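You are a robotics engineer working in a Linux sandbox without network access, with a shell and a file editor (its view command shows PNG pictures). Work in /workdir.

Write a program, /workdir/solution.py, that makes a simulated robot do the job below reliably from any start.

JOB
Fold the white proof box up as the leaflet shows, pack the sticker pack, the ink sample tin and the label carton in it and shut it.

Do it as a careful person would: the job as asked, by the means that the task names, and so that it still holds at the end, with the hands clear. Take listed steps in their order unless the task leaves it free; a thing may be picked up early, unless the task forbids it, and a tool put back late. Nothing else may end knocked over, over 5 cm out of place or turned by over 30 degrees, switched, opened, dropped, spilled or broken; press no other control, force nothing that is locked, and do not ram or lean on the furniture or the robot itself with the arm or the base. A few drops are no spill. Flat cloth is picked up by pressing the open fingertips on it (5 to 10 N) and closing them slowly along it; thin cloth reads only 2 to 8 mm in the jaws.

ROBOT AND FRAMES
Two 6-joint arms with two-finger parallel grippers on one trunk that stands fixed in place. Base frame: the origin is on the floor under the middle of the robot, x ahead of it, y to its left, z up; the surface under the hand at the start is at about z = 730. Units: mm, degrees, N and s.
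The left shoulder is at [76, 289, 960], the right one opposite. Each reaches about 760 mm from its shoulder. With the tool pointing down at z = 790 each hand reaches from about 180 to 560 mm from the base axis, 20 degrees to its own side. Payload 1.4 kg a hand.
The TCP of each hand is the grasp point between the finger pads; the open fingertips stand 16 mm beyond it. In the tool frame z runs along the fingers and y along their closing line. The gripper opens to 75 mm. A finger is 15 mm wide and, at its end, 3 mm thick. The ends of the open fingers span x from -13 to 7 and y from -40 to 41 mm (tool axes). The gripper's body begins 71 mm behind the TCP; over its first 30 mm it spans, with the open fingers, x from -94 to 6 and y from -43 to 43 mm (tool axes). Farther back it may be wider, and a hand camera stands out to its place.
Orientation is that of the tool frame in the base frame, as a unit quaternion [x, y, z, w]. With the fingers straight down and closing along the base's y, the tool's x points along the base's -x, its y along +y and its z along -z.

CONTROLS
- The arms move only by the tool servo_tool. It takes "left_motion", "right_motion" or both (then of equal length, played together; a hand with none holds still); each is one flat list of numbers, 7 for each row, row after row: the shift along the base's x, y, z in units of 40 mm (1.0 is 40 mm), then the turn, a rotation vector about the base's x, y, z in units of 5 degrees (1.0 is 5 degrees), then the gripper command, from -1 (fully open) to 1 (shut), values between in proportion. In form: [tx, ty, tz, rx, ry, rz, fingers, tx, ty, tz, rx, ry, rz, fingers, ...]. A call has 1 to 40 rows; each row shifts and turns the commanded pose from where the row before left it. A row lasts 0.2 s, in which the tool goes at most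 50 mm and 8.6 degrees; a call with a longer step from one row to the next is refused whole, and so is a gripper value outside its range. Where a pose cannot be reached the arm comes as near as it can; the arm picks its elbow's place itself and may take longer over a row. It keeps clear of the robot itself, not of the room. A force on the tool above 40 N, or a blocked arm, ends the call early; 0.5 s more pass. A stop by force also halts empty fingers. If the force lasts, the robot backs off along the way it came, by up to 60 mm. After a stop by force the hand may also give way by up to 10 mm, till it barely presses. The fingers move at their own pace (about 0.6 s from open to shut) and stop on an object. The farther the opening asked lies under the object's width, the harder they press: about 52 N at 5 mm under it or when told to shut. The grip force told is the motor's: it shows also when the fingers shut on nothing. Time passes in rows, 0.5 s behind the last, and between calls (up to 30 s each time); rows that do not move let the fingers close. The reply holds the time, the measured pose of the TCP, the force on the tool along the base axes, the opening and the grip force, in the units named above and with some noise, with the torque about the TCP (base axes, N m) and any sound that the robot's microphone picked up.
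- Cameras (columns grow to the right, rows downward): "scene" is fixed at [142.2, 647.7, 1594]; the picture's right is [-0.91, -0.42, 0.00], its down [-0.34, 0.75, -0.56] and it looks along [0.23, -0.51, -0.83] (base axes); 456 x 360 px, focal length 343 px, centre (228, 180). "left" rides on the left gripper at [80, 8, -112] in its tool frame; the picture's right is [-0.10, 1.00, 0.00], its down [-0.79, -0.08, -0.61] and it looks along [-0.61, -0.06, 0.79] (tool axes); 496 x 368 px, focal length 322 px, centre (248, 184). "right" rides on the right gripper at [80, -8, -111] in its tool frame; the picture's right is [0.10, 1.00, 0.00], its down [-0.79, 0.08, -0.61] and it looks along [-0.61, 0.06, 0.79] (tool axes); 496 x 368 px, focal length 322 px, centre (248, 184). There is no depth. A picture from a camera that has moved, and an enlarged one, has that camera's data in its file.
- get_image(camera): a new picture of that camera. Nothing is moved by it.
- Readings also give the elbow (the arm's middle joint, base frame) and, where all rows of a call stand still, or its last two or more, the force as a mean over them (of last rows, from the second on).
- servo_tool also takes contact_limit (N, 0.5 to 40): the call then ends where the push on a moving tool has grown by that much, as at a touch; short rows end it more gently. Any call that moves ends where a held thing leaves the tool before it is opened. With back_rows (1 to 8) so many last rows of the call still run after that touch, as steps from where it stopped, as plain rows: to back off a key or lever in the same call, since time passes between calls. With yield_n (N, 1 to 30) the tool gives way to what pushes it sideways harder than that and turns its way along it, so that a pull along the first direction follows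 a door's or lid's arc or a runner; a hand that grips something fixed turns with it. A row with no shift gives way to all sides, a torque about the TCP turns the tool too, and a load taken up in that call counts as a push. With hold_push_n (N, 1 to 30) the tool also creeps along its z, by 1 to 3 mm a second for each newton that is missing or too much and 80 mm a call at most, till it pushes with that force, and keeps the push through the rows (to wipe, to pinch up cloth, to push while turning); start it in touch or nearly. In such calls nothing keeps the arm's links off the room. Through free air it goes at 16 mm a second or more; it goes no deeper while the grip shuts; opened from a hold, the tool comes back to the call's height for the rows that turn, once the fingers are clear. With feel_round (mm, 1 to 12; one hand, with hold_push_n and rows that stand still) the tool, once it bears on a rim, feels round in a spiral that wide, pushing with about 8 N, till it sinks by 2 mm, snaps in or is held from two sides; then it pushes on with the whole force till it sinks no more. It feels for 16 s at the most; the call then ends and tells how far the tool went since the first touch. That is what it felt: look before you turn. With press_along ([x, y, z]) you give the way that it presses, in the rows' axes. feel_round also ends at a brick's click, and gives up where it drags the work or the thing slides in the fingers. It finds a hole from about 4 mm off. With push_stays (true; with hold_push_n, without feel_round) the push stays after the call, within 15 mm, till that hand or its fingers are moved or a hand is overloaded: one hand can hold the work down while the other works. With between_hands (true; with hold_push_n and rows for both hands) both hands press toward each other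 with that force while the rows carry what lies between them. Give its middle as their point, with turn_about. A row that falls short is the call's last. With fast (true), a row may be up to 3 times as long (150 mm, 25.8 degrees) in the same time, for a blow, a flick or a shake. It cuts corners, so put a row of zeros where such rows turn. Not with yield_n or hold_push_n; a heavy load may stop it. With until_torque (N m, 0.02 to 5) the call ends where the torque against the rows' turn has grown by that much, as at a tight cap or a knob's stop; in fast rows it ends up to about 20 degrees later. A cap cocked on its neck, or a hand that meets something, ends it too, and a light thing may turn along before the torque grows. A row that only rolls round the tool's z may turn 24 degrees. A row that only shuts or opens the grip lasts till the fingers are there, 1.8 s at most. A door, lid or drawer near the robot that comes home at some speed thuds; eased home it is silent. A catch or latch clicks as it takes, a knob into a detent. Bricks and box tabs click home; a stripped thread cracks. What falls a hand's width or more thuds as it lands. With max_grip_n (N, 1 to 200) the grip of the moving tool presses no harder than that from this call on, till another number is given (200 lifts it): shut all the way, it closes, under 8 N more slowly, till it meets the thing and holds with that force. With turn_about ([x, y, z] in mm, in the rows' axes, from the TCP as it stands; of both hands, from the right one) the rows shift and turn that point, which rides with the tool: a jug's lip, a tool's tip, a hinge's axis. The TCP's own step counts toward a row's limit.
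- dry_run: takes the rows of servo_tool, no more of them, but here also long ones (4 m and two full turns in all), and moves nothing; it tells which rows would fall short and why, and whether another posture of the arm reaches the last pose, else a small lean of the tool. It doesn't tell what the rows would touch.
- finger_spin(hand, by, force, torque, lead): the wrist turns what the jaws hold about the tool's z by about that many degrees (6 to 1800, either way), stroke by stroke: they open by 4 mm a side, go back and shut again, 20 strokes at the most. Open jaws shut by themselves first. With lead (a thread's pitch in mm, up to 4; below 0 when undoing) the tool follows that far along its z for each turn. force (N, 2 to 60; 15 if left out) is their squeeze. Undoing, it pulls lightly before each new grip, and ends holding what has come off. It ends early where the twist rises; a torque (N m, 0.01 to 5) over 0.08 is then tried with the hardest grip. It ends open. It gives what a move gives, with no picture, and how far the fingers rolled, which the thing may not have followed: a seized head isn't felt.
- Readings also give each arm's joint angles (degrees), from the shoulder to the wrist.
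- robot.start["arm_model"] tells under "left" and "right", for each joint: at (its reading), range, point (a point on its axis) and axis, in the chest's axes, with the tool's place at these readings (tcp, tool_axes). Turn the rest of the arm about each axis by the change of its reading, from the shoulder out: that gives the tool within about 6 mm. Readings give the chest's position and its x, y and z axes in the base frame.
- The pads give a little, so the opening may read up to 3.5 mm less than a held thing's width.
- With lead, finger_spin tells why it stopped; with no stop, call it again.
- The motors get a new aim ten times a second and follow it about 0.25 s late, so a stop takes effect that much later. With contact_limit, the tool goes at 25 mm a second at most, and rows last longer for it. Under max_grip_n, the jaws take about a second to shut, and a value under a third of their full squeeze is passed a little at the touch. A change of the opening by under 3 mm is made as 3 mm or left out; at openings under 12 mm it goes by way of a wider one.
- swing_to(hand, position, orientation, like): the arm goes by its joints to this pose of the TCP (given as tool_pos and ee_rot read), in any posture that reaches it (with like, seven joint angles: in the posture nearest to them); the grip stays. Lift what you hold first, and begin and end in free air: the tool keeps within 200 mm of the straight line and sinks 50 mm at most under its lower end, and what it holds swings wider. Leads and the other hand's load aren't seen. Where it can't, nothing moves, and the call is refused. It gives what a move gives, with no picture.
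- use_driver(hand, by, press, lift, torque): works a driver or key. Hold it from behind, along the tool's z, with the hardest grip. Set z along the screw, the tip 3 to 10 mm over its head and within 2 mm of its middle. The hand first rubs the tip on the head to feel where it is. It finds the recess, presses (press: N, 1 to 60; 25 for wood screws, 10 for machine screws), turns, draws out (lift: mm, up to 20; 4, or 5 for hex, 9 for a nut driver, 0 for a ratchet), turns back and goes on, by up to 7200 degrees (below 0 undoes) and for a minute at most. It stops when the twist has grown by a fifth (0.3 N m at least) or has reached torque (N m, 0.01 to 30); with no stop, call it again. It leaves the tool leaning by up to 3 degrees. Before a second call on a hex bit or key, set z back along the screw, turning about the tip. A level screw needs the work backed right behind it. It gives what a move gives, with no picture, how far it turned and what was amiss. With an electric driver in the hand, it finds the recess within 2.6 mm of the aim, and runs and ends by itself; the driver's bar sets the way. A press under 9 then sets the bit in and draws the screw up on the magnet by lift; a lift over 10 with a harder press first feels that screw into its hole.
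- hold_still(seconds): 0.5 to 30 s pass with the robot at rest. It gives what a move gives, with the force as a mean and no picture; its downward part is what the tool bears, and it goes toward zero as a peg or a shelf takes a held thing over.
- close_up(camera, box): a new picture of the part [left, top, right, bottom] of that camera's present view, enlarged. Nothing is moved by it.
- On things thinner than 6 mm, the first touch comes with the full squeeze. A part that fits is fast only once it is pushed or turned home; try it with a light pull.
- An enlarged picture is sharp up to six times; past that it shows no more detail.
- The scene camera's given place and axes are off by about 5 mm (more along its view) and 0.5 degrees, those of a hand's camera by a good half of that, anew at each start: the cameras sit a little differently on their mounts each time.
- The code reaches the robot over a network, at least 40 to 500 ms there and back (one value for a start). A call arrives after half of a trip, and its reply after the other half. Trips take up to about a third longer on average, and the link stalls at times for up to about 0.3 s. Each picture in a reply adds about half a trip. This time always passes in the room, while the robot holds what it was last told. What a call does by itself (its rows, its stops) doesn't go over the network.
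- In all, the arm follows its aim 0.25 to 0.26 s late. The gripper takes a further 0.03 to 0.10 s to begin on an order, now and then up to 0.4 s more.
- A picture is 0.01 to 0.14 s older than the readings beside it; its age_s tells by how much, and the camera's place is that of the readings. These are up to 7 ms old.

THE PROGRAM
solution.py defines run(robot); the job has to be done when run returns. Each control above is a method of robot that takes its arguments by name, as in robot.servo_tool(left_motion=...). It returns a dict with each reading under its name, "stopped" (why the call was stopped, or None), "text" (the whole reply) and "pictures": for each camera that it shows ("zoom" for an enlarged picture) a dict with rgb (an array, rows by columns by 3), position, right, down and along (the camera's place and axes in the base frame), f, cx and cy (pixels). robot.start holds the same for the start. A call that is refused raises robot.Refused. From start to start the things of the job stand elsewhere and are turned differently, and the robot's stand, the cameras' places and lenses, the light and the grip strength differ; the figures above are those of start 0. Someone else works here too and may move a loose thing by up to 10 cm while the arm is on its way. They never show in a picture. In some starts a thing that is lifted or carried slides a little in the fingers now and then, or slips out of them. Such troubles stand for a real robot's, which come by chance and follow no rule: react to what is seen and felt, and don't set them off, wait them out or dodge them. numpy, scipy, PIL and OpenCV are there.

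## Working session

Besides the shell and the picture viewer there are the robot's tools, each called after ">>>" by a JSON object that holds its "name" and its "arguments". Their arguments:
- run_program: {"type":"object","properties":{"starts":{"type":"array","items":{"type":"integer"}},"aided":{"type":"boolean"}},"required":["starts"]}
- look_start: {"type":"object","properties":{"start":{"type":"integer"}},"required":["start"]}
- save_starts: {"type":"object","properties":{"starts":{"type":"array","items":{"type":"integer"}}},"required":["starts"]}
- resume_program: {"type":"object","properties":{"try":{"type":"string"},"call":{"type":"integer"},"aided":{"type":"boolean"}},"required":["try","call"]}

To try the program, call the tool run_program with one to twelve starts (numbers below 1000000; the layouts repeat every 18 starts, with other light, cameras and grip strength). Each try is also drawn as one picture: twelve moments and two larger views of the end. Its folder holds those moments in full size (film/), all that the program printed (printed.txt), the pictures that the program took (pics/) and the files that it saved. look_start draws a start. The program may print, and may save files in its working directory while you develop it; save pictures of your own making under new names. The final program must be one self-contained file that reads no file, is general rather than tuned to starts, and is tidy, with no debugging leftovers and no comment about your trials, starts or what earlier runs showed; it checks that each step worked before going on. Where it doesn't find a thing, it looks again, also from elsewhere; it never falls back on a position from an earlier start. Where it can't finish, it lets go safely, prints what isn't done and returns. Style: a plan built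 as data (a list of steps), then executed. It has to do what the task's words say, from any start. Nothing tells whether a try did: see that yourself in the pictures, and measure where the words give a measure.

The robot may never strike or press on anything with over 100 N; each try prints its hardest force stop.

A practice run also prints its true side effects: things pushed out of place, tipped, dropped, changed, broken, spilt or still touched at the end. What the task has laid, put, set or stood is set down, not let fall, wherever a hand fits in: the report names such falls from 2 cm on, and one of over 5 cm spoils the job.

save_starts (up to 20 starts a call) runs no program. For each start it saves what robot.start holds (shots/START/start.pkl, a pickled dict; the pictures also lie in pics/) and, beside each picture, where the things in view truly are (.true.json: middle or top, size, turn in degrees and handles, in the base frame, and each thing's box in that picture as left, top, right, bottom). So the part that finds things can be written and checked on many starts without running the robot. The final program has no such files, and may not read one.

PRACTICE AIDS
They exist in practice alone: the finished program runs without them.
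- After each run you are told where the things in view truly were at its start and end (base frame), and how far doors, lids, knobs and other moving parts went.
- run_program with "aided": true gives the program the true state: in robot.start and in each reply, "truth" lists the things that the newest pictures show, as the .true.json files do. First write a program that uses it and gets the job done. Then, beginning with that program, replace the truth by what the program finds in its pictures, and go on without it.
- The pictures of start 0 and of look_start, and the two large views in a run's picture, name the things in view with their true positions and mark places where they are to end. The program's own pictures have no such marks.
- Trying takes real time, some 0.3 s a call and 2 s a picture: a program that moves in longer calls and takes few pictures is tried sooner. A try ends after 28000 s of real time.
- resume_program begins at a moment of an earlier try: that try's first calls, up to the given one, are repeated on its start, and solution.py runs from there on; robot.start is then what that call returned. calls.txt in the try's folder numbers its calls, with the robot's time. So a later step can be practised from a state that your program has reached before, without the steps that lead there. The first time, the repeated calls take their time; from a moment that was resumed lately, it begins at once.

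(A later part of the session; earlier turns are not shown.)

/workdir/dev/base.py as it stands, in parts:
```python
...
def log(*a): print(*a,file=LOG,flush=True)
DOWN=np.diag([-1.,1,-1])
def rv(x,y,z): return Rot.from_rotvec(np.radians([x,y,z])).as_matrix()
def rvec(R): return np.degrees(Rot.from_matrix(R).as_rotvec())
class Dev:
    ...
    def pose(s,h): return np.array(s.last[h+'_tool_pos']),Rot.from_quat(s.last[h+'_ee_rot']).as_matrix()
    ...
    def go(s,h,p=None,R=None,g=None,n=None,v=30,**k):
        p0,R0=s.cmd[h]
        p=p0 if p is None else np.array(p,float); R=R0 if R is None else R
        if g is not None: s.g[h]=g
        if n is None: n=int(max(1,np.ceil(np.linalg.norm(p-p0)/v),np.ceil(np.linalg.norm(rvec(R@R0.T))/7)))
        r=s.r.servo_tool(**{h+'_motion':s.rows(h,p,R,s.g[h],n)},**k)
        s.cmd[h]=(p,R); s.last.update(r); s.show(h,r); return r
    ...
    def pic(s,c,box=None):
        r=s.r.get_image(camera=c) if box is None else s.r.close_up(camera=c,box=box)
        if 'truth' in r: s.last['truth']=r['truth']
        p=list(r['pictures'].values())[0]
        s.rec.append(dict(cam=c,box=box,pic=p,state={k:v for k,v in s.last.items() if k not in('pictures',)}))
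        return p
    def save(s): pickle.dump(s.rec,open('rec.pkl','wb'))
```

```bash
cd /workdir; ls runs/005_start10; cut -c1-220 runs/005_start10/log.txt
```

```text
calls.txt
film
film.png
log.txt
pics
printed.txt
rec.pkl
solution.py
/workdir/runs/005_start10
l t 1.6 cmd [330. 140. 900.] err [-0.3 -0.1  2.5] [ 0.3 -0.1  0.3] F [1.4, -0.7, 2.2] w 74.9 
l t 2.3 cmd [332. 140. 900.] err [-1.5  0.8  1.8] [0.3 0.  0.2] F [-3.1, 0.5, -0.9] w 74.9 
l t 3.1 cmd [334. 140. 900.] err [-2.8  1.1  1.1] [0.5 0.1 0.2] F [-2.0, 1.2, -1.0] w 74.9 
l t 3.8 cmd [336. 140. 900.] err [-2.4  0.5  0.8] [0.5 0.  0.2] F [-2.5, 0.7, 0.3] w 74.9 
l t 4.6 cmd [338. 140. 900.] err [-1.9  0.3  1.8] [ 0.3 -0.2  0.2] F [-2.8, 1.1, -0.9] w 74.9 
l t 5.5 cmd [340. 140. 900.] err [-1.9 -0.2  1.2] [ 0.3 -0.2  0.2] F [-3.0, 0.8, 0.7] w 74.9 
l t 6.2 cmd [342. 140. 900.] err [-1.2 -0.9  1. ] [ 0.3 -0.2  0.2] F [-2.7, 1.4, -0.9] w 74.9 
l t 7.0 cmd [342. 142. 900.] err [-0.1 -0.2  1.1] [ 0.3 -0.2  0.2] F [0.5, -1.6, -0.8] w 74.9 
l t 7.8 cmd [342. 144. 900.] err [ 1.  -0.4  1.2] [ 0.3 -0.2  0.3] F [1.1, -0.4, 0.4] w 74.9 
l t 8.5 cmd [342. 146. 900.] err [ 1.5 -1.   1.1] [ 0.3 -0.2  0.2] F [2.4, -2.3, 0.5] w 74.9 
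l t 9.3 cmd [342. 148. 900.] err [ 1.1 -1.2  0.2] [ 0.3 -0.1  0.2] F [0.6, -1.0, 1.1] w 74.9 
l t 10.0 cmd [342. 150. 900.] err [ 0.4 -1.2 -0.8] [0.6 0.2 0.2] F [1.7, -1.0, 0.2] w 74.9 
l t 10.8 cmd [342. 152. 900.] err [ 0.3 -1.1 -1.8] [0.7 0.3 0.2] F [2.2, -1.9, 0.9] w 74.9 
l t 11.5 cmd [342. 152. 898.] err [-0.2 -0.8 -1. ] [0.7 0.5 0.2] F [1.4, -0.5, 0.1] w 74.9 
l t 12.3 cmd [342. 152. 896.] err [-0.4 -0.8 -0.6] [0.6 0.3 0.2] F [2.7, -1.2, 0.2] w 74.9 
l t 13.1 cmd [342. 152. 894.] err [-0.6 -0.5 -0.6] [0.6 0.3 0.2] F [1.4, -0.5, 0.3] w 74.9 
l t 13.8 cmd [342. 152. 892.] err [-0.1 -0.8  1.3] [0.5 0.2 0.2] F [0.0, -0.6, 0.3] w 74.9 
l t 14.6 cmd [342. 152. 890.] err [ 0.2 -0.8  1.2] [0.5 0.  0.2] F [0.3, -0.3, -0.1] w 74.9 
l t 15.3 cmd [342. 152. 888.] err [ 0.5 -1.   2.6] [ 0.3 -0.1  0.2] F [0.2, -0.6, 1.5] w 74.9 
l t 16.1 cmd [342. 152. 888.] err [ 0.5 -0.9  2.5] [ 0.3 -0.1  0.2] F [0.9, -0.9, 1.0] w 74.9 
l t 16.9 cmd [342. 152. 888.] err [ 0.4 -0.9  2.5] [ 0.3 -0.1  0.2] F [0.7, -0.3, 1.1] w 74.9 
l t 17.6 cmd [342. 152. 888.] err [ 0.4 -0.9  2.5] [ 0.3 -0.1  0.2] F [-0.9, -1.2, 0.5] w 74.9 
l t 19.5 cmd [ 300.  250. 1000.] err [-0.3 -0.9 -4.1] [0.7 0.8 0.2] F [2.0, -1.0, -0.5] w 74.9 
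l t 21.3 cmd [330. 300. 850.] err [ 2.3 -0.3  4.3] [ 0.7 -0.3  0.2] F [1.5, 0.3, 1.1] w 74.9 
l t 23.4 cmd [330. 100. 850.] err [0.9 0.6 2. ] [-0.1 -0.3 -0.2] F [-3.9, 2.7, 0.1] w 74.9 
l t 25.8 cmd [330. 100. 850.] err [ 0.4  0.2 -2.3] [-0.1  1.  -0.1] F [2.6, -2.0, -1.0] w 74.9 
l t 28.1 cmd [380. 140. 950.] err [-16.4 -11.6 -27.9] [  0.4 -20.4  -0. ] F [-2.9, 0.4, 0.0] w 74.9  left hand out of reach, approached as far as the arm can: row 8 (row 8: joint 4 at its end (1 is at the shoulder); shor
l t 30.1 cmd [380. 350. 950.] err [-15.9 -15.  -33.6] [ -0.2 -19.4   0.4] F [0.0, -0.7, -1.2] w 74.9 
l t 32.6 cmd [380. 140. 790.] err [-13.3 -12.9 -28.9] [ -0.9 -20.6  -0.5] F [-0.7, 1.5, 2.8] w 0.0 
l t 33.7 cmd [380. 140. 760.] err [-11.1 -14.6 -14. ] [ -1.2 -20.7  -0.3] F [0.4, 0.2, -0.6] w 10.1 stopped in row 1 (left hand): the force on the tool passed its limit at 40 N (the readings are from after the stop); the
l t 34.4 cmd [380. 140. 757.] err [ -9.8 -15.3 -10.8] [ -1.3 -21.1  -0.3] F [-0.6, -0.4, 1.1] w 0.0  stops so far: 1, the hardest at 40 N
l t 35.3 cmd [380. 140. 754.] err [ -9.5 -15.3  -9.5] [ -1.3 -21.   -0.3] F [-0.7, 0.8, 3.3] w 0.0  stops so far: 1, the hardest at 40 N
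l t 36.1 cmd [380. 140. 751.] err [ -9.5 -15.3  -6.6] [ -1.3 -21.1  -0.3] F [-2.1, 0.6, 6.7] w 0.0  stops so far: 1, the hardest at 40 N
l t 36.8 cmd [380. 140. 748.] err [ -9.8 -15.6  -3.8] [ -1.3 -21.1  -0.3] F [-3.2, 1.0, 9.2] w 0.0  stops so far: 1, the hardest at 40 N
l t 37.6 cmd [380. 140. 745.] err [ -9.6 -15.5  -0.8] [ -1.3 -21.1  -0.3] F [-3.0, 1.8, 13.0] w 0.0  stops so far: 1, the hardest at 40 N
l t 38.3 cmd [380. 140. 742.] err [ -9.5 -15.4   2. ] [ -1.3 -21.1  -0.3] F [-5.1, 2.7, 15.0] w 0.0  stops so far: 1, the hardest at 40 N
l t 39.1 cmd [380. 140. 739.] err [ -9.7 -15.7   5. ] [ -1.3 -21.1  -0.3] F [-4.9, 2.9, 17.0] w 0.0  stops so far: 1, the hardest at 40 N
l t 39.9 cmd [380. 140. 736.] err [ -9.3 -15.4   8.2] [ -1.3 -21.1  -0.3] F [-6.6, 3.5, 21.8] w 0.0  stops so far: 1, the hardest at 40 N
l t 40.6 cmd [380. 140. 733.] err [ -9.3 -15.4  11.1] [ -1.3 -21.1  -0.5] F [-9.1, 4.8, 25.5] w 0.0  stops so far: 1, the hardest at 40 N
l t 41.4 cmd [380. 140. 730.] err [ -9.2 -15.4  14. ] [ -1.3 -21.1  -0.6] F [-9.7, 4.6, 28.0] w 0.0  stops so far: 1, the hardest at 40 N
l t 42.1 cmd [380. 140. 727.] err [ -9.4 -15.9  16.9] [ -1.3 -21.1  -0.6] F [-9.5, 6.1, 30.5] w 0.0  stops so far: 1, the hardest at 40 N
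l t 42.9 cmd [380. 140. 724.] err [-10.7 -15.2  17.7] [ -1.  -20.7  -0.7] F [-10.9, 6.4, 31.9] w 0.0  stops so far: 1, the hardest at 40 N
l t 44.1 cmd [380. 140. 800.] err [-15.4 -11.4 -20.6] [ -0.7 -20.   -0.6] F [0.7, 0.2, -1.7] w 0.0  stops so far: 1, the hardest at 40 N
l t 48.3 cmd [ 200.  600. 1000.] err [-12.6 -13.1 -15.6] [ 17.7 -10.8  -0.2] F [-0.7, -2.8, -1.9] w 0.0  stops so far: 1, the hardest at 40 N
```

```bash
cd /workdir; cat > dev/an.py <<'E'
import numpy as np, cv2, pickle, json, glob
from scipy.spatial.transform import Rotation as Rot
from PIL import Image
np.set_printoptions(precision=1,suppress=True,linewidth=200)
def rz(a): a=np.radians(a); return np.array([[np.cos(a),-np.sin(a),0],[np.sin(a),np.cos(a),0],[0,0,1]])
def proj(p,X):
    d=np.asarray(X,float)-p['position']; z=d@p['along']
    return np.stack([p['cx']+p['f']*(d@p['right'])/z,p['cy']+p['f']*(d@p['down'])/z],-1)
def rect(p,o,yaw,ur,vr,s,z=733):
    u=np.arange(ur[0],ur[1],1/s); v=np.arange(vr[0],vr[1],1/s)
    U,V=np.meshgrid(u,v,indexing='ij')
    X=np.stack([U,V,0*U],-1)@rz(yaw).T+[o[0],o[1],z]
    q=proj(p,X).astype(np.float32)-0.5
    return cv2.remap(p['rgb'],q[...,0],q[...,1],cv2.INTER_CUBIC)
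def sheet(ims,cols,path='/tmp/m.png',scale=1):
    h=max(i.shape[0] for i in ims); w=max(i.shape[1] for i in ims)
    W=np.zeros((h*((len(ims)+cols-1)//cols),w*cols,3),np.uint8)
    for k,i in enumerate(ims): W[(k//cols)*h:(k//cols)*h+i.shape[0],(k%cols)*w:(k%cols)*w+i.shape[1]]=i[...,:3]
    if scale!=1: W=cv2.resize(W,None,fx=scale,fy=scale,interpolation=cv2.INTER_AREA if scale<1 else cv2.INTER_CUBIC)
    Image.fromarray(W).save(path)
E
python3 - <<'E'
import sys; sys.path.insert(0,'dev')
from an import *
rec=pickle.load(open('runs/005_start10/rec.pkl','rb'))
sheet([r['pic']['rgb'] for r in rec],4,scale=.75)
E
```

```text
(no output)
```

View /tmp/m.png

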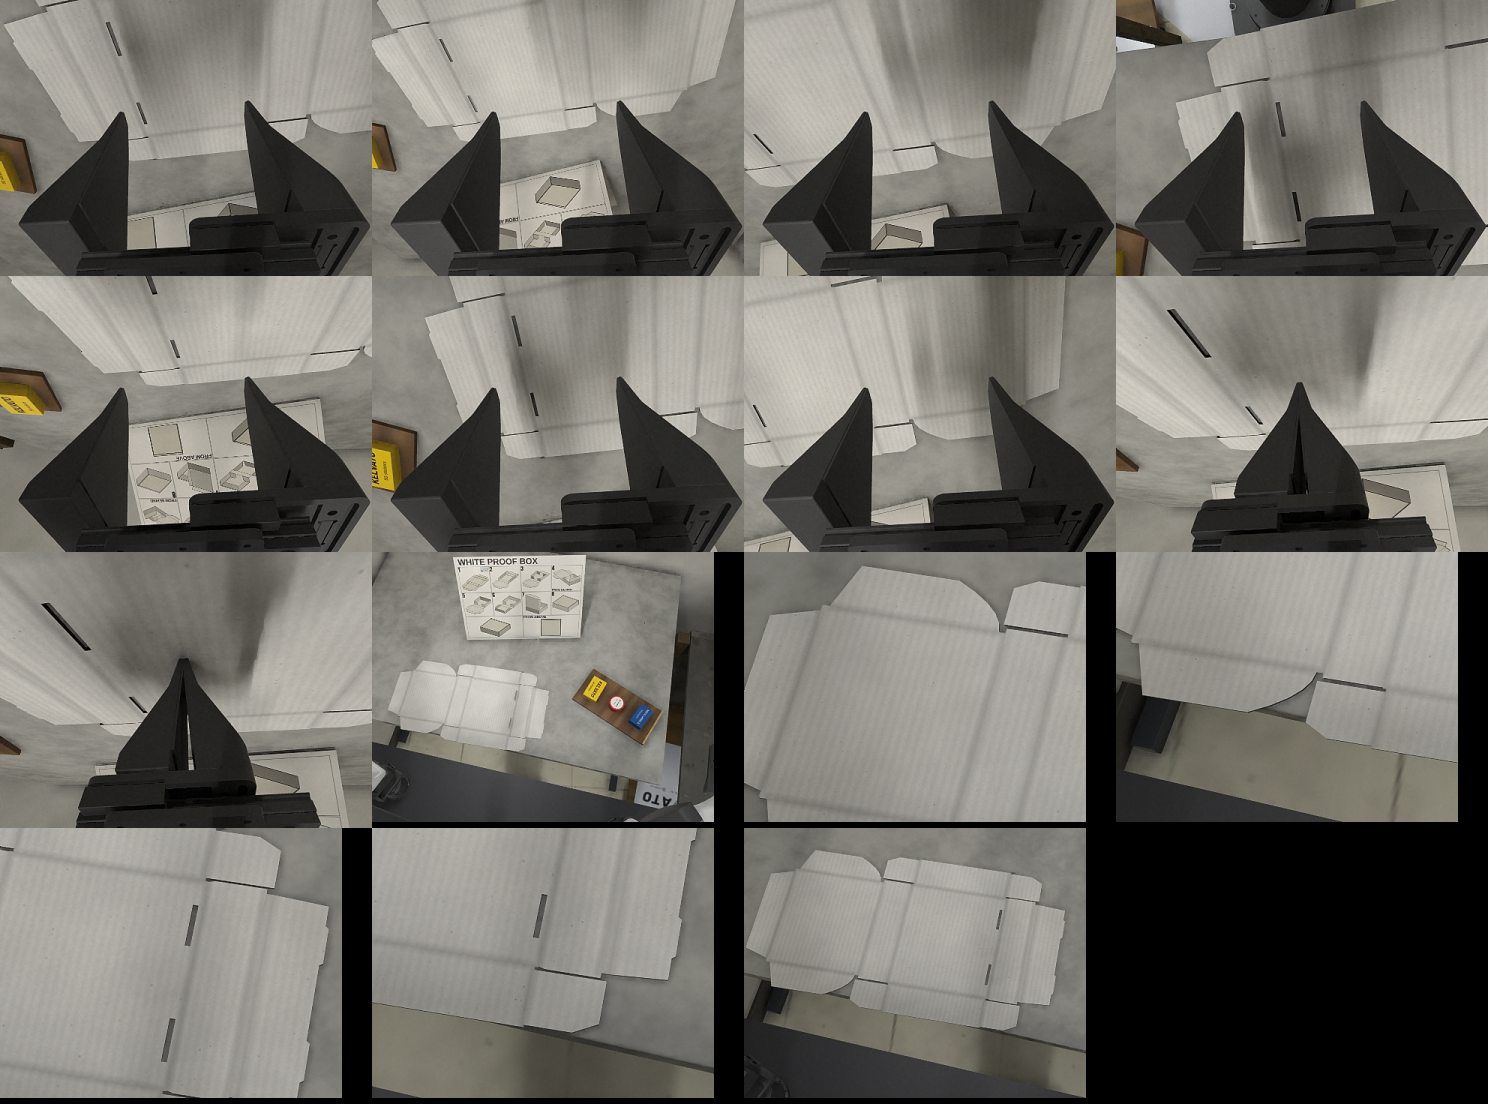

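```bash
cd /workdir; python3 - <<'E'
import sys; sys.path.insert(0,'dev')
from an import *
rec=pickle.load(open('runs/005_start10/rec.pkl','rb'))
s=2.6
acc=0;wt=0
for r in rec[10:14]:
    p=r['pic']
    im=rect(p,(382,142),3.4,(-170,170),(-220,360),s).astype(float)
    q=dict(p); q['rgb']=np.pad(np.ones((352,448,3),np.uint8)*255,((4,4),(4,4),(0,0)))
    m=rect(q,(382,142),3.4,(-170,170),(-220,360),s)>250
    acc=acc+im*m; wt=wt+m
im=(acc/np.maximum(wt,1)); im=np.clip((im-60)*2,0,255).astype(np.uint8).copy()
for u in range(-160,170,20):
    for v in range(-220,360,20):
        cv2.circle(im,(int((v+220)*s),int((u+170)*s)),1,(255,0,0),-1)
    cv2.putText(im,str(u),(0,int((u+170)*s)),0,.4,(255,255,0))
for v in range(-200,360,40): cv2.putText(im,str(v),(int((v+220)*s),12),0,.4,(255,255,0))
Image.fromarray(im).save('/tmp/m.png')
E
```

```text
(no output)
```

View /tmp/m.png

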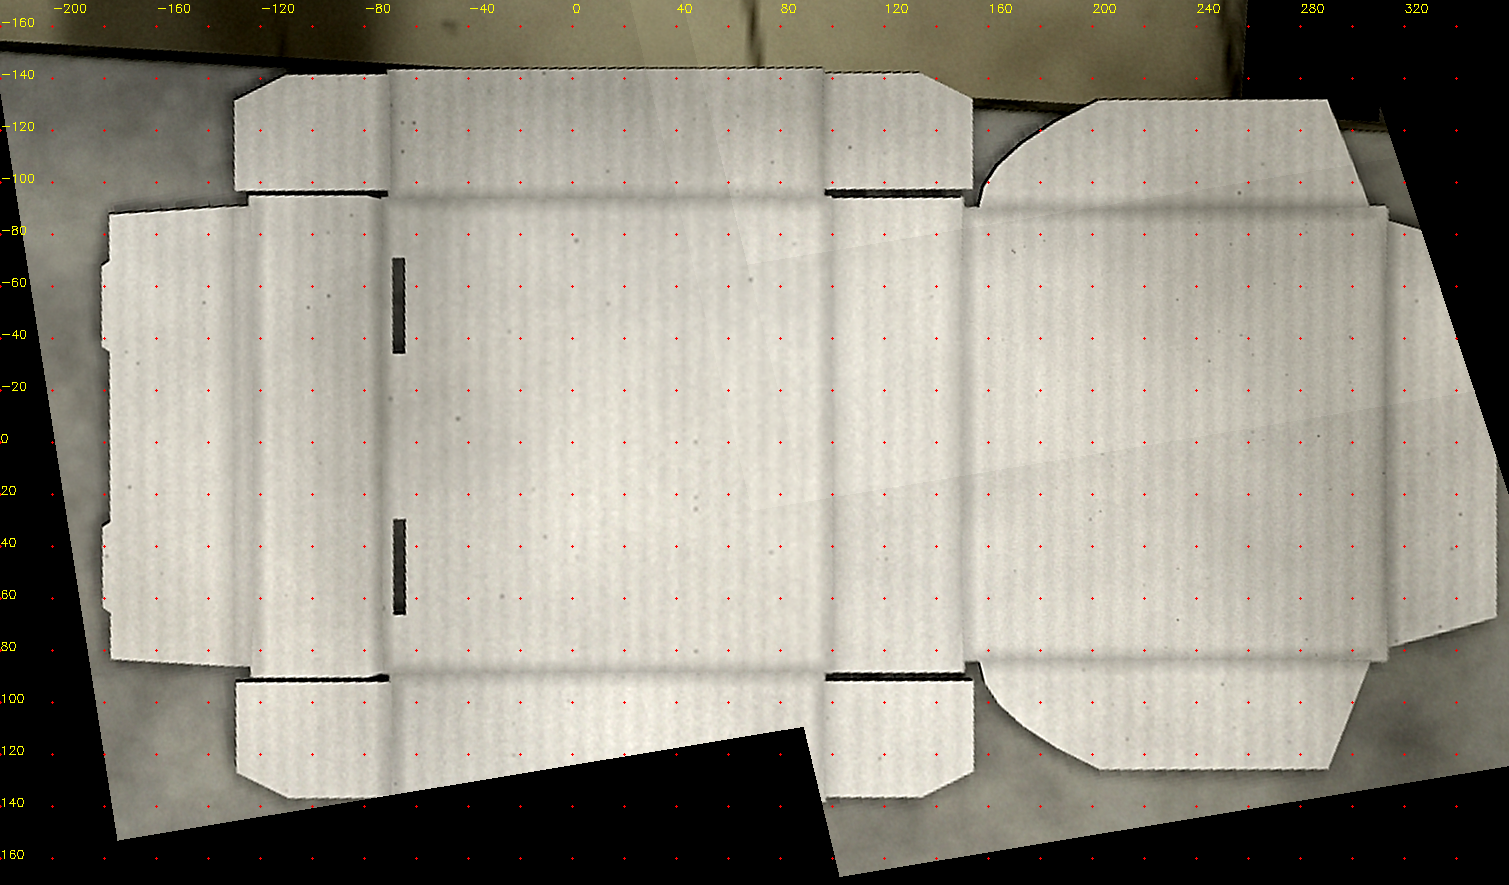

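```bash
cd /workdir; cat > dev/kin.py <<'E'
import numpy as np
from scipy.spatial.transform import Rotation as Rot
def axrot(a,deg):
    t=np.radians(deg); c,s=np.cos(t),np.sin(t); x,y,z=a
    K=np.array([[0,-z,y],[z,0,-x],[-y,x,0]])
    return np.eye(3)+s*K+(1-c)*K@K
J=[0,1,3,4,5,6]
class Kin:
    def __init__(s,start,h):
        m=start['arm_model'][h]; C=np.array([0,0,960.])
        s.at=np.array(m['at'])[J]; s.lim=np.array(m['range'])[J]
        s.pt=np.array(m['point'])[J]+C; a=np.array(m['axis'])[J]; s.ax=a/np.linalg.norm(a,axis=1)[:,None]
        s.p0=np.array(m['tcp'])+C; s.R0=Rot.from_matrix(np.array(m['tool_axes']).T).as_matrix()
    def chain(s,q):
        R=np.eye(3); t=np.zeros(3); P=[];A=[]
        for i in range(6):
            P.append(R@s.pt[i]+t); A.append(R@s.ax[i])
            Q=axrot(s.ax[i],q[i]-s.at[i]); t=t+R@(s.pt[i]-Q@s.pt[i]); R=R@Q
        return R@s.p0+t,R@s.R0,np.array(P),np.array(A)
    def fk(s,q): return s.chain(q)[:2]
    def ik(s,p,R,q=None):
        q=np.array(s.at if q is None else q,float)
        for i in range(60):
            a,B,P,A=s.chain(q)
            e=np.r_[p-a,200*Rot.from_matrix(R@B.T).as_rotvec()]
            if np.linalg.norm(e)<0.05: break
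            Jm=np.r_[np.cross(A,a-P).T,200*A.T]
            d=np.degrees(np.linalg.solve(Jm.T@Jm+25*np.eye(6),Jm.T@e))
            q=q+d*min(1,20/np.abs(d).max())
            q=np.clip(q,s.lim[:,0]+2,s.lim[:,1]-2); q[2]=max(q[2],24)
        return q,np.linalg.norm(e)
E
cat > dev/vis.py <<'E'
import numpy as np, cv2
from scipy.spatial.transform import Rotation as Rot
HALF=[(0,-189.4),(32.3,-189.4),(34,-192.6),(65,-192.6),(66.7,-189.4),(85,-189.4),(88,-136.5),(91.4,-136.5),(91.4,-84),(93.4,-84),(93.4,-141.7),(127.8,-141.7),(138.6,-121),(138.6,-83.3),(140.1,-83.3),(140.1,83.3),(138.6,83.3),(138.6,120),(128.3,140),(93.4,140),(93.4,84),(91,84),(91,136.6),(87,136.6),(87,142),(95,144.7),(103,150.4),(113,162),(121,173.5),(128,188),(128,275.7),(87.5,291.3),(87,298.6),(82,299),(69.3,340.2),(0,340.2)]
SLOT=[(31.5,-81.3),(31.5,-76.7),(68,-76.7),(68,-81.3),(31.5,-81.3)]
def flat_edges(step=5):
    P=[];N=[]
    for poly in (HALF,SLOT):
        poly=np.array(poly,float)
        for a,b in zip(poly[:-1],poly[1:]):
            L=np.linalg.norm(b-a)
            if L<7: continue
            n=max(1,int(L/step)); t=(b-a)/L
            for k in range(n):
                x=a+(b-a)*(k+.5)/n
                for m in (1,-1):
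                    P.append([m*x[0],x[1],3]); N.append([m*t[1],-t[0],0])
    return np.array(P),np.array(N)
def camR(p):
    return Rot.from_matrix(np.array([p['right'],p['down'],p['along']]).T).as_matrix()
def pix(p,C,R,X):
    d=(X-C)@R
    return np.stack([p['cx']-.5+p['f']*d[...,0]/d[...,2],p['cy']-.5+p['f']*d[...,1]/d[...,2]],-1),d[...,2]
def samp(im,q):
    return cv2.remap(im,q[...,0].astype(np.float32),q[...,1].astype(np.float32),cv2.INTER_LINEAR,borderMode=cv2.BORDER_CONSTANT,borderValue=0)
def prep(p,hand=True):
    g=p['rgb'].astype(np.float32).min(2)
    hi=np.percentile(g,90)
    dark=(cv2.GaussianBlur(g,(0,0),1.5)<0.42*hi).astype(np.uint8)
    dark=cv2.dilate(cv2.morphologyEx(dark,cv2.MORPH_OPEN,np.ones((9,9),np.uint8)),np.ones((13,13),np.uint8))
    L=np.log(cv2.GaussianBlur(g,(0,0),.8)+10)
    gx=cv2.Sobel(L,cv2.CV_32F,1,0)/8; gy=cv2.Sobel(L,cv2.CV_32F,0,1)/8
    ok=(1-dark).astype(np.float32); ok[:2]=0; ok[-2:]=0; ok[:,:2]=0; ok[:,-2:]=0
    return gx*ok,gy*ok,ok
def fit_cam(p,X,N,coarse=50,sig=(15,4),C=None,R=None):
    """camera pose from known edges"""
    gx,gy,ok=prep(p); C0=np.array(p['position'],float) if C is None else C; R0=camR(p) if R is None else R
    T=np.cross([0,0,1],N)
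    def model(th):
        C=C0+th[:3]; R=R0@Rot.from_rotvec(np.radians(th[3:])).as_matrix()
        q,z=pix(p,C,R,X); q2,_=pix(p,C,R,X+T); t=q2-q; n=np.stack([-t[:,1],t[:,0]],1); n/=np.linalg.norm(n,axis=1)[:,None]
        q3,_=pix(p,C,R,X+N); n*=np.sign(((q3-q)*n).sum(1))[:,None]
        q[z<20]=-1000
        return q,n,C,R
    def run(th,rngs):
        for rng in rngs:
            q,n,_,_=model(th); s=np.arange(-rng,rng+.1,.5)
            Q=q[:,None]+n[:,None]*s[None,:,None]
            a,b=samp(gx,Q),samp(gy,Q); g=-(a*n[:,:1]+b*n[:,1:]); g=g-np.abs(a*n[:,1:]-b*n[:,:1])
            k=np.argmax(np.minimum(g,.05+.2*g)*(1-.3*(s/rng)**2),1); k=np.clip(k,1,len(s)-2); i=np.arange(len(k))
            gm=g[i,k]; den=2*gm-g[i,k-1]-g[i,k+1]
            off=s[k]+.25*np.clip((g[i,k+1]-g[i,k-1])/np.maximum(den,1e-6),-1,1)
            w0=np.clip((gm-.01)/.03,0,1); tgt=q+n*off[:,None]
            for it in range(3):
                q,_,_,_=model(th); r=((tgt-q)*n).sum(1)
                Jm=np.stack([((model(th+.01*e)[0]-q)*n).sum(1)/.01 for e in np.eye(6)],1)
                w=w0/(1+(r/max(.5,rng/4))**2)**2/1.0
                Pm=np.diag([sig[0]**-2.]*3+[sig[1]**-2.]*3)
                H=Jm.T@(Jm*w[:,None])+Pm
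                th=th+np.linalg.solve(H,Jm.T@(w*r)-Pm@th)
        return th,(w0*(np.abs(r)<1)).sum(),H,r,w0
    cands=[]
    if coarse:
        m=np.hypot(gx,gy)+1e-6; k=np.minimum(m,.04)/m
        bx,by=cv2.GaussianBlur(gx*k,(0,0),2.5),cv2.GaussianBlur(gy*k,(0,0),2.5)
        g=np.arange(-7,7.1,.7)
        for rz in np.arange(-6,6.1,2):
          for dz in (-10,0,10):
            for rx in g:
                th=np.array([[0,0,dz,rx,ry,rz] for ry in g])
                q0,n,_,_=model(th[len(g)//2])
                Rs=R0@Rot.from_rotvec(np.radians(th[:,3:])).as_matrix()
                d=np.einsum('nj,kji->kni',X[::2]-C0-[0,0,dz],Rs); Q=np.stack([p['cx']+p['f']*d[...,0]/d[...,2],p['cy']+p['f']*d[...,1]/d[...,2]],-1); Q[d[...,2]<20]=-100
                sc=-(samp(bx,Q)*n[::2,0]+samp(by,Q)*n[::2,1]).sum(1)
                j=sc.argmax(); cands.append((sc[j],th[j]))
        cands.sort(key=lambda c:-c[0]); cands=[c[1] for c in cands[:4]]
    else: cands=[np.zeros(6)]
    best=max((run(th,(10,8,6,4,3,2,2)) for th in cands),key=lambda o:o[1])
    th,cnt,H,r,w0=best
    q,n,C,R=model(th); vis=samp(ok,q[:,None])[:,0]>.5
    return dict(C=C,R=R,cnt=cnt,vis=vis.sum(),H=H,q=q,r=r,w=w0,th=th)
E
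cat > solution.py <<'E'
import sys,os
sys.path.insert(0,'/workdir/dev')
from base import *
from kin import *
from vis import *
def run(robot):
    d=Dev(robot); rng=np.random.default_rng(1)
    b=[t for t in robot.start['truth'] if t['name']=='white proof box'][0]; c=np.array(b['centre'])
    for h,m in (('left',1),('right',-1)):
        K=Kin(robot.start,h); n=0; q=K.at
        if h=='left': d.go('right',[200,-450,1000],rv(0,0,-20)@DOWN)
        while n<26:
            R=rv(0,0,-m*30+rng.uniform(-85,85))@rv(rng.uniform(-35,35),rng.uniform(-30,35),0)@DOWN
            al=R@[-.61,0,.79]
            if al[2]>-.55: continue
            tgt=c+[rng.uniform(-40,40),rng.uniform(-90,90),0]
            C=tgt-(al+.2*R@[.79,0,.61])*rng.uniform(250,400); p=C-R@[80,0,-112]
            if p[2]<800 or p[0]<200 or p[0]>520 or C[0]<190: continue
            p0,R0=d.cmd[h]; okk=True; qq=q
            for f in np.linspace(0,1,8)[1:]:
                qq,e=K.ik(p0+f*(p-p0),rv(*(f*rvec(R@R0.T)))@R0,qq)
                if e>.5: okk=False;break
            if not okk: continue
            q=qq; n+=1
            r=d.go(h,p,R); d.go(h,n=1); d.pic(h)
            qr=np.array(d.last[h+'_joint angles'])[J]; a,B=K.fk(qr); pp,RR=d.pose(h)
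            log('   q',qr,'dq',qr-q,'fk',a-pp,rvec(B@RR.T))
        if h=='left':
            d.go('left',[300,300,950],DOWN); d.go('left',[200,550,1000],rv(0,0,40)@DOWN); d.go('right',[330,-200,950],DOWN)
    pickle.dump({k:v for k,v in robot.start.items()},open('start.pkl','wb'))
    d.save()
E
```

```text
(no output)
```

>>> {"name": "run_program", "arguments": {"starts": [11,13], "aided": true}}

```text
start 11: the program ran to its end; ended at 197 s after 160 calls; force stops 0; side effects: none; picture: runs/006_start11/film.png
truly, at the start (base frame, mm): white proof box middle [343.0, 19.0, 731.0], turned 6.0 degrees; sticker pack middle [423.0, -231.0, 749.0], turned -158.0 degrees; white proof box inside top [343.0, 20.0, 733.0], turned 6.0 degrees; ink sample tin middle [447.0, -316.0, 753.0], turned -161.0 degrees; label carton middle [485.0, -399.0, 752.0], turned -165.0 degrees; white proof box left side middle [227.0, 6.0, 731.0], turned to 0.0 degrees (shut 90.0, open 0.0); white proof box left front ear middle [239.0, -105.0, 731.0], turned to -0.0 degrees (shut 90.0, open 0.0); white proof box front wall middle [354.0, -93.0, 731.0], turned to -0.0 degrees (shut 90.0, open 0.0); proofs board middle [453.0, -320.0, 737.0], turned -161.0 degrees; white proof box wall top middle [357.0, -121.0, 731.0], turned to -0.0 degrees (shut 90.0, open 0.0); white proof box left back ear middle [216.0, 117.0, 731.0], turned to 0.0 degrees (shut 90.0, open 0.0); white proof box back wall middle [331.0, 130.0, 731.0], turned to -0.0 degrees (shut 90.0, open 0.0); white proof box inner wall middle [360.0, -149.0, 731.0], turned to -0.0 degrees (shut 90.0, open 0.0); white proof box right side middle [459.0, 31.0, 731.0], turned to 0.0 degrees (shut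 90.0, open 0.0); white proof box right front ear middle [470.0, -81.0, 731.0], turned to -0.0 degrees (shut 90.0, open 0.0); white proof box right back ear middle [447.0, 141.0, 731.0], turned to 0.0 degrees (shut 90.0, open 0.0)
truly, at the end (base frame, mm): white proof box middle [343.0, 19.0, 731.0], turned 6.0 degrees; sticker pack middle [423.0, -231.0, 749.0], turned -158.0 degrees; white proof box inside top [343.0, 20.0, 733.0], turned 6.0 degrees; ink sample tin middle [447.0, -316.0, 753.0], turned -161.0 degrees; label carton middle [485.0, -399.0, 752.0], turned -165.0 degrees; white proof box front wall middle [354.0, -93.0, 731.0], turned to -0.0 degrees (shut 90.0, open 0.0); white proof box wall top middle [357.0, -121.0, 731.0], turned to -0.0 degrees (shut 90.0, open 0.0); white proof box inner wall middle [360.0, -149.0, 731.0], turned to -0.0 degrees (shut 90.0, open 0.0); white proof box left front ear middle [239.0, -105.0, 731.0], turned to -0.0 degrees (shut 90.0, open 0.0); white proof box right front ear middle [470.0, -81.0, 731.0], turned to -0.0 degrees (shut 90.0, open 0.0); white proof box left side middle [227.0, 6.0, 731.0], turned to 0.0 degrees (shut 90.0, open 0.0); white proof box right side middle [459.0, 31.0, 731.0], turned to 0.0 degrees (shut 90.0, open 0.0); white proof box back wall middle [331.0, 130.0, 731.0], turned to -0.0 degrees (shut 90.0, open 0.0); white proof box left back ear middle [216.0, 117.0, 731.0], turned to 0.0 degrees (shut 90.0, open 0.0); white proof box right back ear middle [447.0, 141.0, 731.0], turned to 0.0 degrees (shut 90.0, open 0.0); proofs board middle [453.0, -320.0, 737.0], turned -161.0 degrees
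truly, parts that move: white proof box left side turns from 90 (shut) to 0 (open) degrees: 0 at the start, 0 to 0 on the way, 0 at the end; white proof box left front ear turns from 90 (shut) to 0 (open) degrees: -0 at the start, -0 to -0 on the way, -0 at the end; white proof box front wall turns from 90 (shut) to 0 (open) degrees: -0 at the start, -0 to -0 on the way, -0 at the end; white proof box wall top turns from 90 (shut) to 0 (open) degrees: -0 at the start, -0 to -0 on the way, -0 at the end; white proof box left back ear turns from 90 (shut) to 0 (open) degrees: 0 at the start, 0 to 0 on the way, 0 at the end; white proof box back wall turns from 90 (shut) to 0 (open) degrees: -0 at the start, -0 to -0 on the way, -0 at the end; white proof box inner wall turns from 90 (shut) to 0 (open) degrees: -0 at the start, -0 to -0 on the way, -0 at the end; white proof box right side turns from 90 (shut) to 0 (open) degrees: 0 at the start, 0 to 0 on the way, 0 at the end

start 13: the program ran to its end; ended at 201 s after 160 calls; force stops 0; side effects: none; picture: runs/006_start13/film.png
truly, at the start (base frame, mm): white proof box middle [362.0, 59.0, 731.0], turned -11.0 degrees; sticker pack middle [306.0, -268.0, 749.0], turned -82.0 degrees; white proof box inside top [362.0, 61.0, 733.0], turned -11.0 degrees; ink sample tin middle [394.0, -265.0, 753.0], turned -85.0 degrees; label carton middle [483.0, -249.0, 752.0], turned -89.0 degrees; white proof box left side middle [247.0, 81.0, 731.0], turned to 0.0 degrees (shut 90.0, open 0.0); proofs board middle [398.0, -260.0, 737.0], turned -85.0 degrees; white proof box left front ear middle [226.0, -29.0, 731.0], turned to -0.0 degrees (shut 90.0, open 0.0); white proof box front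 wall middle [340.0, -51.0, 731.0], turned to -0.0 degrees (shut 90.0, open 0.0); white proof box inner wall middle [330.0, -106.0, 731.0], turned to -0.0 degrees (shut 90.0, open 0.0); white proof box wall top middle [335.0, -79.0, 731.0], turned to -0.0 degrees (shut 90.0, open 0.0); white proof box left back ear middle [269.0, 190.0, 731.0], turned to 0.0 degrees (shut 90.0, open 0.0); white proof box back wall middle [383.0, 169.0, 731.0], turned to -0.0 degrees (shut 90.0, open 0.0); white proof box right side middle [476.0, 37.0, 731.0], turned to 0.0 degrees (shut 90.0, open 0.0); white proof box right front ear middle [455.0, -74.0, 731.0], turned to -0.0 degrees (shut 90.0, open 0.0); white proof box right back ear middle [497.0, 146.0, 731.0], turned to 0.0 degrees (shut 90.0, open 0.0)
truly, at the end (base frame, mm): white proof box middle [362.0, 59.0, 731.0], turned -11.0 degrees; sticker pack middle [306.0, -268.0, 749.0], turned -82.0 degrees; white proof box inside top [362.0, 61.0, 733.0], turned -11.0 degrees; ink sample tin middle [394.0, -265.0, 753.0], turned -85.0 degrees; label carton middle [483.0, -249.0, 752.0], turned -89.0 degrees; white proof box inner wall middle [330.0, -106.0, 731.0], turned to -0.0 degrees (shut 90.0, open 0.0); white proof box wall top middle [335.0, -79.0, 731.0], turned to -0.0 degrees (shut 90.0, open 0.0); white proof box front wall middle [340.0, -51.0, 731.0], turned to -0.0 degrees (shut 90.0, open 0.0); white proof box left front ear middle [226.0, -29.0, 731.0], turned to -0.0 degrees (shut 90.0, open 0.0); white proof box right front ear middle [455.0, -74.0, 731.0], turned to -0.0 degrees (shut 90.0, open 0.0); proofs board middle [398.0, -260.0, 737.0], turned -85.0 degrees; white proof box left side middle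 [247.0, 81.0, 731.0], turned to 0.0 degrees (shut 90.0, open 0.0); white proof box right side middle [476.0, 37.0, 731.0], turned to 0.0 degrees (shut 90.0, open 0.0); white proof box back wall middle [383.0, 169.0, 731.0], turned to -0.0 degrees (shut 90.0, open 0.0); white proof box left back ear middle [269.0, 190.0, 731.0], turned to 0.0 degrees (shut 90.0, open 0.0); white proof box right back ear middle [497.0, 146.0, 731.0], turned to 0.0 degrees (shut 90.0, open 0.0)
truly, parts that move: white proof box left side turns from 90 (shut) to 0 (open) degrees: 0 at the start, 0 to 0 on the way, 0 at the end; white proof box left front ear turns from 90 (shut) to 0 (open) degrees: -0 at the start, -0 to -0 on the way, -0 at the end; white proof box front wall turns from 90 (shut) to 0 (open) degrees: -0 at the start, -0 to -0 on the way, -0 at the end; white proof box inner wall turns from 90 (shut) to 0 (open) degrees: -0 at the start, -0 to -0 on the way, -0 at the end; white proof box wall top turns from 90 (shut) to 0 (open) degrees: -0 at the start, -0 to -0 on the way, -0 at the end; white proof box left back ear turns from 90 (shut) to 0 (open) degrees: 0 at the start, 0 to 0 on the way, 0 at the end; white proof box back wall turns from 90 (shut) to 0 (open) degrees: -0 at the start, -0 to -0 on the way, -0 at the end; white proof box right side turns from 90 (shut) to 0 (open) degrees: 0 at the start, 0 to 0 on the way, 0 at the end
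```

```bash
cd /workdir; grep '   q' runs/006_start11/log.txt | sed -n '1,4p;27,30p' | cut -c1-200; cat >> dev/an.py <<'E'
def boxpose(truth):
    th={t['name']:t for t in truth}; b=th['white proof box']
    loc={'left side':(-116.6,0),'right side':(116.6,0),'front wall':(0,-112),'back wall':(0,111.8),'inner wall':(0,-168.2),'wall top':(0,-140.2),'left front ear':(-116.5,-112.6),'right front ear':(116.5,-112.6),'left back ear':(-116.5,111.1),'right back ear':(116.5,111.1),'lid':(0,218)}
    A=[(0,0)];B=[b['centre'][:2]]
    for k,v in loc.items():
        t=th.get('white proof box '+k)
        if t and abs(t['centre'][2]-731)<1.5: A.append(v);B.append(t['centre'][:2])
    if len(A)<3: return np.r_[b['centre'][:2],730],b['yaw']
    A=np.array(A)@[1,1j];B=np.array(B)@[1,1j]; a=np.angle(((B-B.mean())*np.conj(A-A.mean())).sum()); o=B.mean()-A.mean()*np.exp(1j*a)
    return np.array([o.real,o.imag,730]),np.degrees(a)
E
cat > /tmp/a.py <<'E'
import sys; sys.path.insert(0,'dev')
from an import *; from vis import *
for run in sys.argv[1:]:
    rec=pickle.load(open(run+'/rec.pkl','rb')); st=pickle.load(open(run+'/start.pkl','rb'))
    o,yaw=boxpose(st['truth']); P,N=flat_edges(); X=P@rz(yaw).T+o; N=N@rz(yaw).T
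    ims=[];out=[]
    for r in rec:
        p=r['pic']; f=fit_cam(p,X,N); h=r['cam']
        im=p['rgb'].copy()
        for q,w,e in zip(f['q'],f['w'],f['r']):
            if abs(q).max()<600: cv2.circle(im,tuple(np.int32(q+.5)),1,(0,255,0) if w>.3 and abs(e)<1 else (255,0,0),-1)
        ims.append(im); f['state']=r['state']; f['h']=h; f['pic']={k:v for k,v in p.items() if k!='rgb'}; out.append(f)
        tp=np.array(r['state'][h+'_tool_pos']); dR=f['R']@camR(p).T
        if run==sys.argv[1] and len(out)%2: print(h[0],int(f['cnt']),f['vis'],'dC',f['C']-p['position'],'dR',np.degrees(Rot.from_matrix(dR).as_rotvec()),'dTCP',f['C']+dR@(tp-p['position'])-tp,np.array(r['state'][h+'_joint angles']).astype(int))
    pickle.dump(out,open(run+'/fits.pkl','wb'))
    sheet(ims[::3][:16],4,scale=.75)
E
time python3 /tmp/a.py runs/006_start11 runs/006_start13
```

```text
   q [ 50.7  15.6 103.4  48.9  93.7  96.6] dq [-0.   0.2  0.2  0.3 -0.3  0. ] fk [-0.5  0.2 -0.1] [0.1 0.1 0.1]
   q [ 51.2   2.5 128.4  36.5 103.2 -60.5] dq [ 0.   0.4  0.2 -0.3 -0.1  0.2] fk [-0.1  0.   0.1] [ 0.1 -0.  -0. ]
   q [ 26.3  18.1 100.   63.1  64.6 -12.3] dq [-0.  -0.3  0.5 -0.5  0.5 -0.4] fk [ 0.1  0.  -0. ] [-0. -0. -0.]
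   q [30.6 20.1 94.3 63.8 59.6 50.1] dq [-0.2  0.5  0.  -0.1  0.5 -0.2] fk [ 0.1 -0.3  0.4] [-0.1 -0.  -0.1]
   q [ 47.2  53.1  50.2  75.2  85.6 -19.2] dq [-0.2 -0.7  0.4 -0.1  0.2  0.1] fk [0.1 0.  0.4] [ 0.1 -0.  -0. ]
   q [ 60.8  42.7  79.2  49.2 101.  -14.2] dq [-0.   0.2  0.3 -0.  -0.3 -0.4] fk [0.  0.1 0.4] [ 0.  -0.1  0. ]
   q [ 31.1  24.1  86.6  77.7  80.3 -49.1] dq [ 0.2  0.5  1.  -0.7  0.3  0.3] fk [ 0.1 -0.1  0. ] [-0. -0.  0.]
   q [46.3 27.  99.5 39.  83.1 31.7] dq [-0.3 -0.5 -0.6  0.8 -0.2 -0.4] fk [ 0.4 -0.  -0. ] [-0.  -0.  -0.1]
l 193 205 dC [13.4 13.  -9.2] dR [ 4.3  3.1 -1.4] dTCP [  8.7  18.8 -10.4] [ 50  15   0 103  48  93  96]
l 165 183 dC [11.6  2.6  3.6] dR [ 1.9  3.3 -1.4] dTCP [ 3.9  5.  -1.4] [ 26  18   0 100  63  64 -12]
l 139 142 dC [14.3  2.4 -0.9] dR [ 1.7  3.6 -1.3] dTCP [ 5.9  4.6 -5.8] [ 20  16   0 123  32  52  49]
l 236 239 dC [ 14.6  15.3 -12. ] dR [ 5.   2.2 -1.2] dTCP [12.4 21.7 -9.4] [ 62  41   0  58  77 102 111]
l 164 178 dC [ 9.6  1.3 -6.1] dR [ 1.2  3.5 -1.5] dTCP [ 1.7  2.9 -8.9] [ 13   5   0 118  50  60  69]
l 188 192 dC [17.9  6.7  4.7] dR [ 3.9  2.8 -1.2] dTCP [11.5 13.7  0.1] [ 55  37   0  71  82 108   8]
l 159 161 dC [15.5  5.7  2.4] dR [ 3.5  3.  -1.4] dTCP [ 7.7 12.7 -2.2] [ 49  34   0  73  77  95 -18]
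l 148 149 dC [12.   4.5  1.3] dR [ 2.2  3.9 -1.5] dTCP [ 3.6  6.5 -5.7] [ 26  10   0 110  50  74  18]
l 123 140 dC [14.3  8.  -0.6] dR [ 4.1  3.1 -1.4] dTCP [ 6.9 13.7 -9.3] [ 49   8   0 125  26 100 -31]
l 182 191 dC [14.6 -1.6  2.1] dR [-0.4  3.5 -1.4] dTCP [ 6.3 -3.6 -0.9] [ -2  19   0 108  63  52  19]
l 107 112 dC [12.5  7.4  1.9] dR [ 3.6  3.  -1.3] dTCP [ 5.  14.  -3.6] [ 45  36   0  83  56  86 -35]
l 196 202 dC [13.8  4.9  1.8] dR [ 2.3  3.1 -1.5] dTCP [ 5.9  8.8 -2. ] [33 33  0 78 74 69 26]
l 138 138 dC [13.8  4.7  2.8] dR [ 3.3  2.9 -1.5] dTCP [ 6.1 11.5 -1.2] [ 46  40   0  67  79  85 -24]
r 158 187 dC [ 5.7  3.9 -3.9] dR [-2.1 -0.8  1.8] dTCP [ 4.6  0.6 -6.7] [ 47  53   0  50  75  85 -19]
r 281 280 dC [ 5.7  8.2 -3.5] dR [-1.7 -0.7  2.4] dTCP [ 3.3  4.3 -6.2] [ 31  24   0  86  77  80 -49]
r 154 159 dC [ 6.7  4.  -1.4] dR [-2.4 -1.   1.5] dTCP [ 5.5  0.6 -5.6] [ 48  12   0 103  50  82 -29]
r 169 174 dC [ 5.5  1.2 -4.2] dR [-2.4 -0.7  1.6] dTCP [ 4.3  0.2 -6.3] [ 39  20   0 114  24  75  22]
r 198 199 dC [ 6.   1.2 -9.2] dR [-1.7 -0.4  1.3] dTCP [ 6.3 -1.  -9.6] [ 27   3   0 119  39  57  75]
r 115 116 dC [ 3.5  2.3 -9.9] dR [-1.6 -0.9  1.2] dTCP [  4.1   0.3 -10.6] [ 32  27   0 116  19  48  67]
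r 177 179 dC [ 5.6  8.  -4.1] dR [-1.2 -0.5  2.7] dTCP [ 1.9  4.3 -6.5] [ 26  48   0  69  83  68 -51]
r 209 208 dC [ 5.1  3.2 -9.2] dR [-1.7 -0.5  1.5] dTCP [ 5.   1.5 -9.9] [ 28   6   0 118  35  54  68]
r 174 179 dC [ 3.4 -4.2 -9. ] dR [-2.2 -0.6  1.6] dTCP [ 6.2 -4.9 -5.4] [ 54  24   0  99  51 107 106]
r 210 209 dC [ 5.2  6.6 -3.5] dR [-1.7 -0.6  2. ] dTCP [ 3.8  2.7 -5.8] [ 37  32   0  78  76  86 -47]
r 203 220 dC [ 4.7  6.  -2.1] dR [-1.7 -1.   2. ] dTCP [ 2.4  2.6 -5.7] [ 30  43   0  67  79  66 -50]
r 254 256 dC [ 5.9  2.2 -3.5] dR [-2.1 -0.7  1.6] dTCP [ 4.4  0.3 -6.4] [ 34  19   0 107  43  70  -3]
r 300 299 dC [ 4.8  7.2 -0.6] dR [-2.5 -0.9  1.6] dTCP [ 3.2  3.7 -5.2] [ 37 -12   0 126  45  85 -53]
real	0m30.680s
user	0m30.636s
sys	0m0.215s
```

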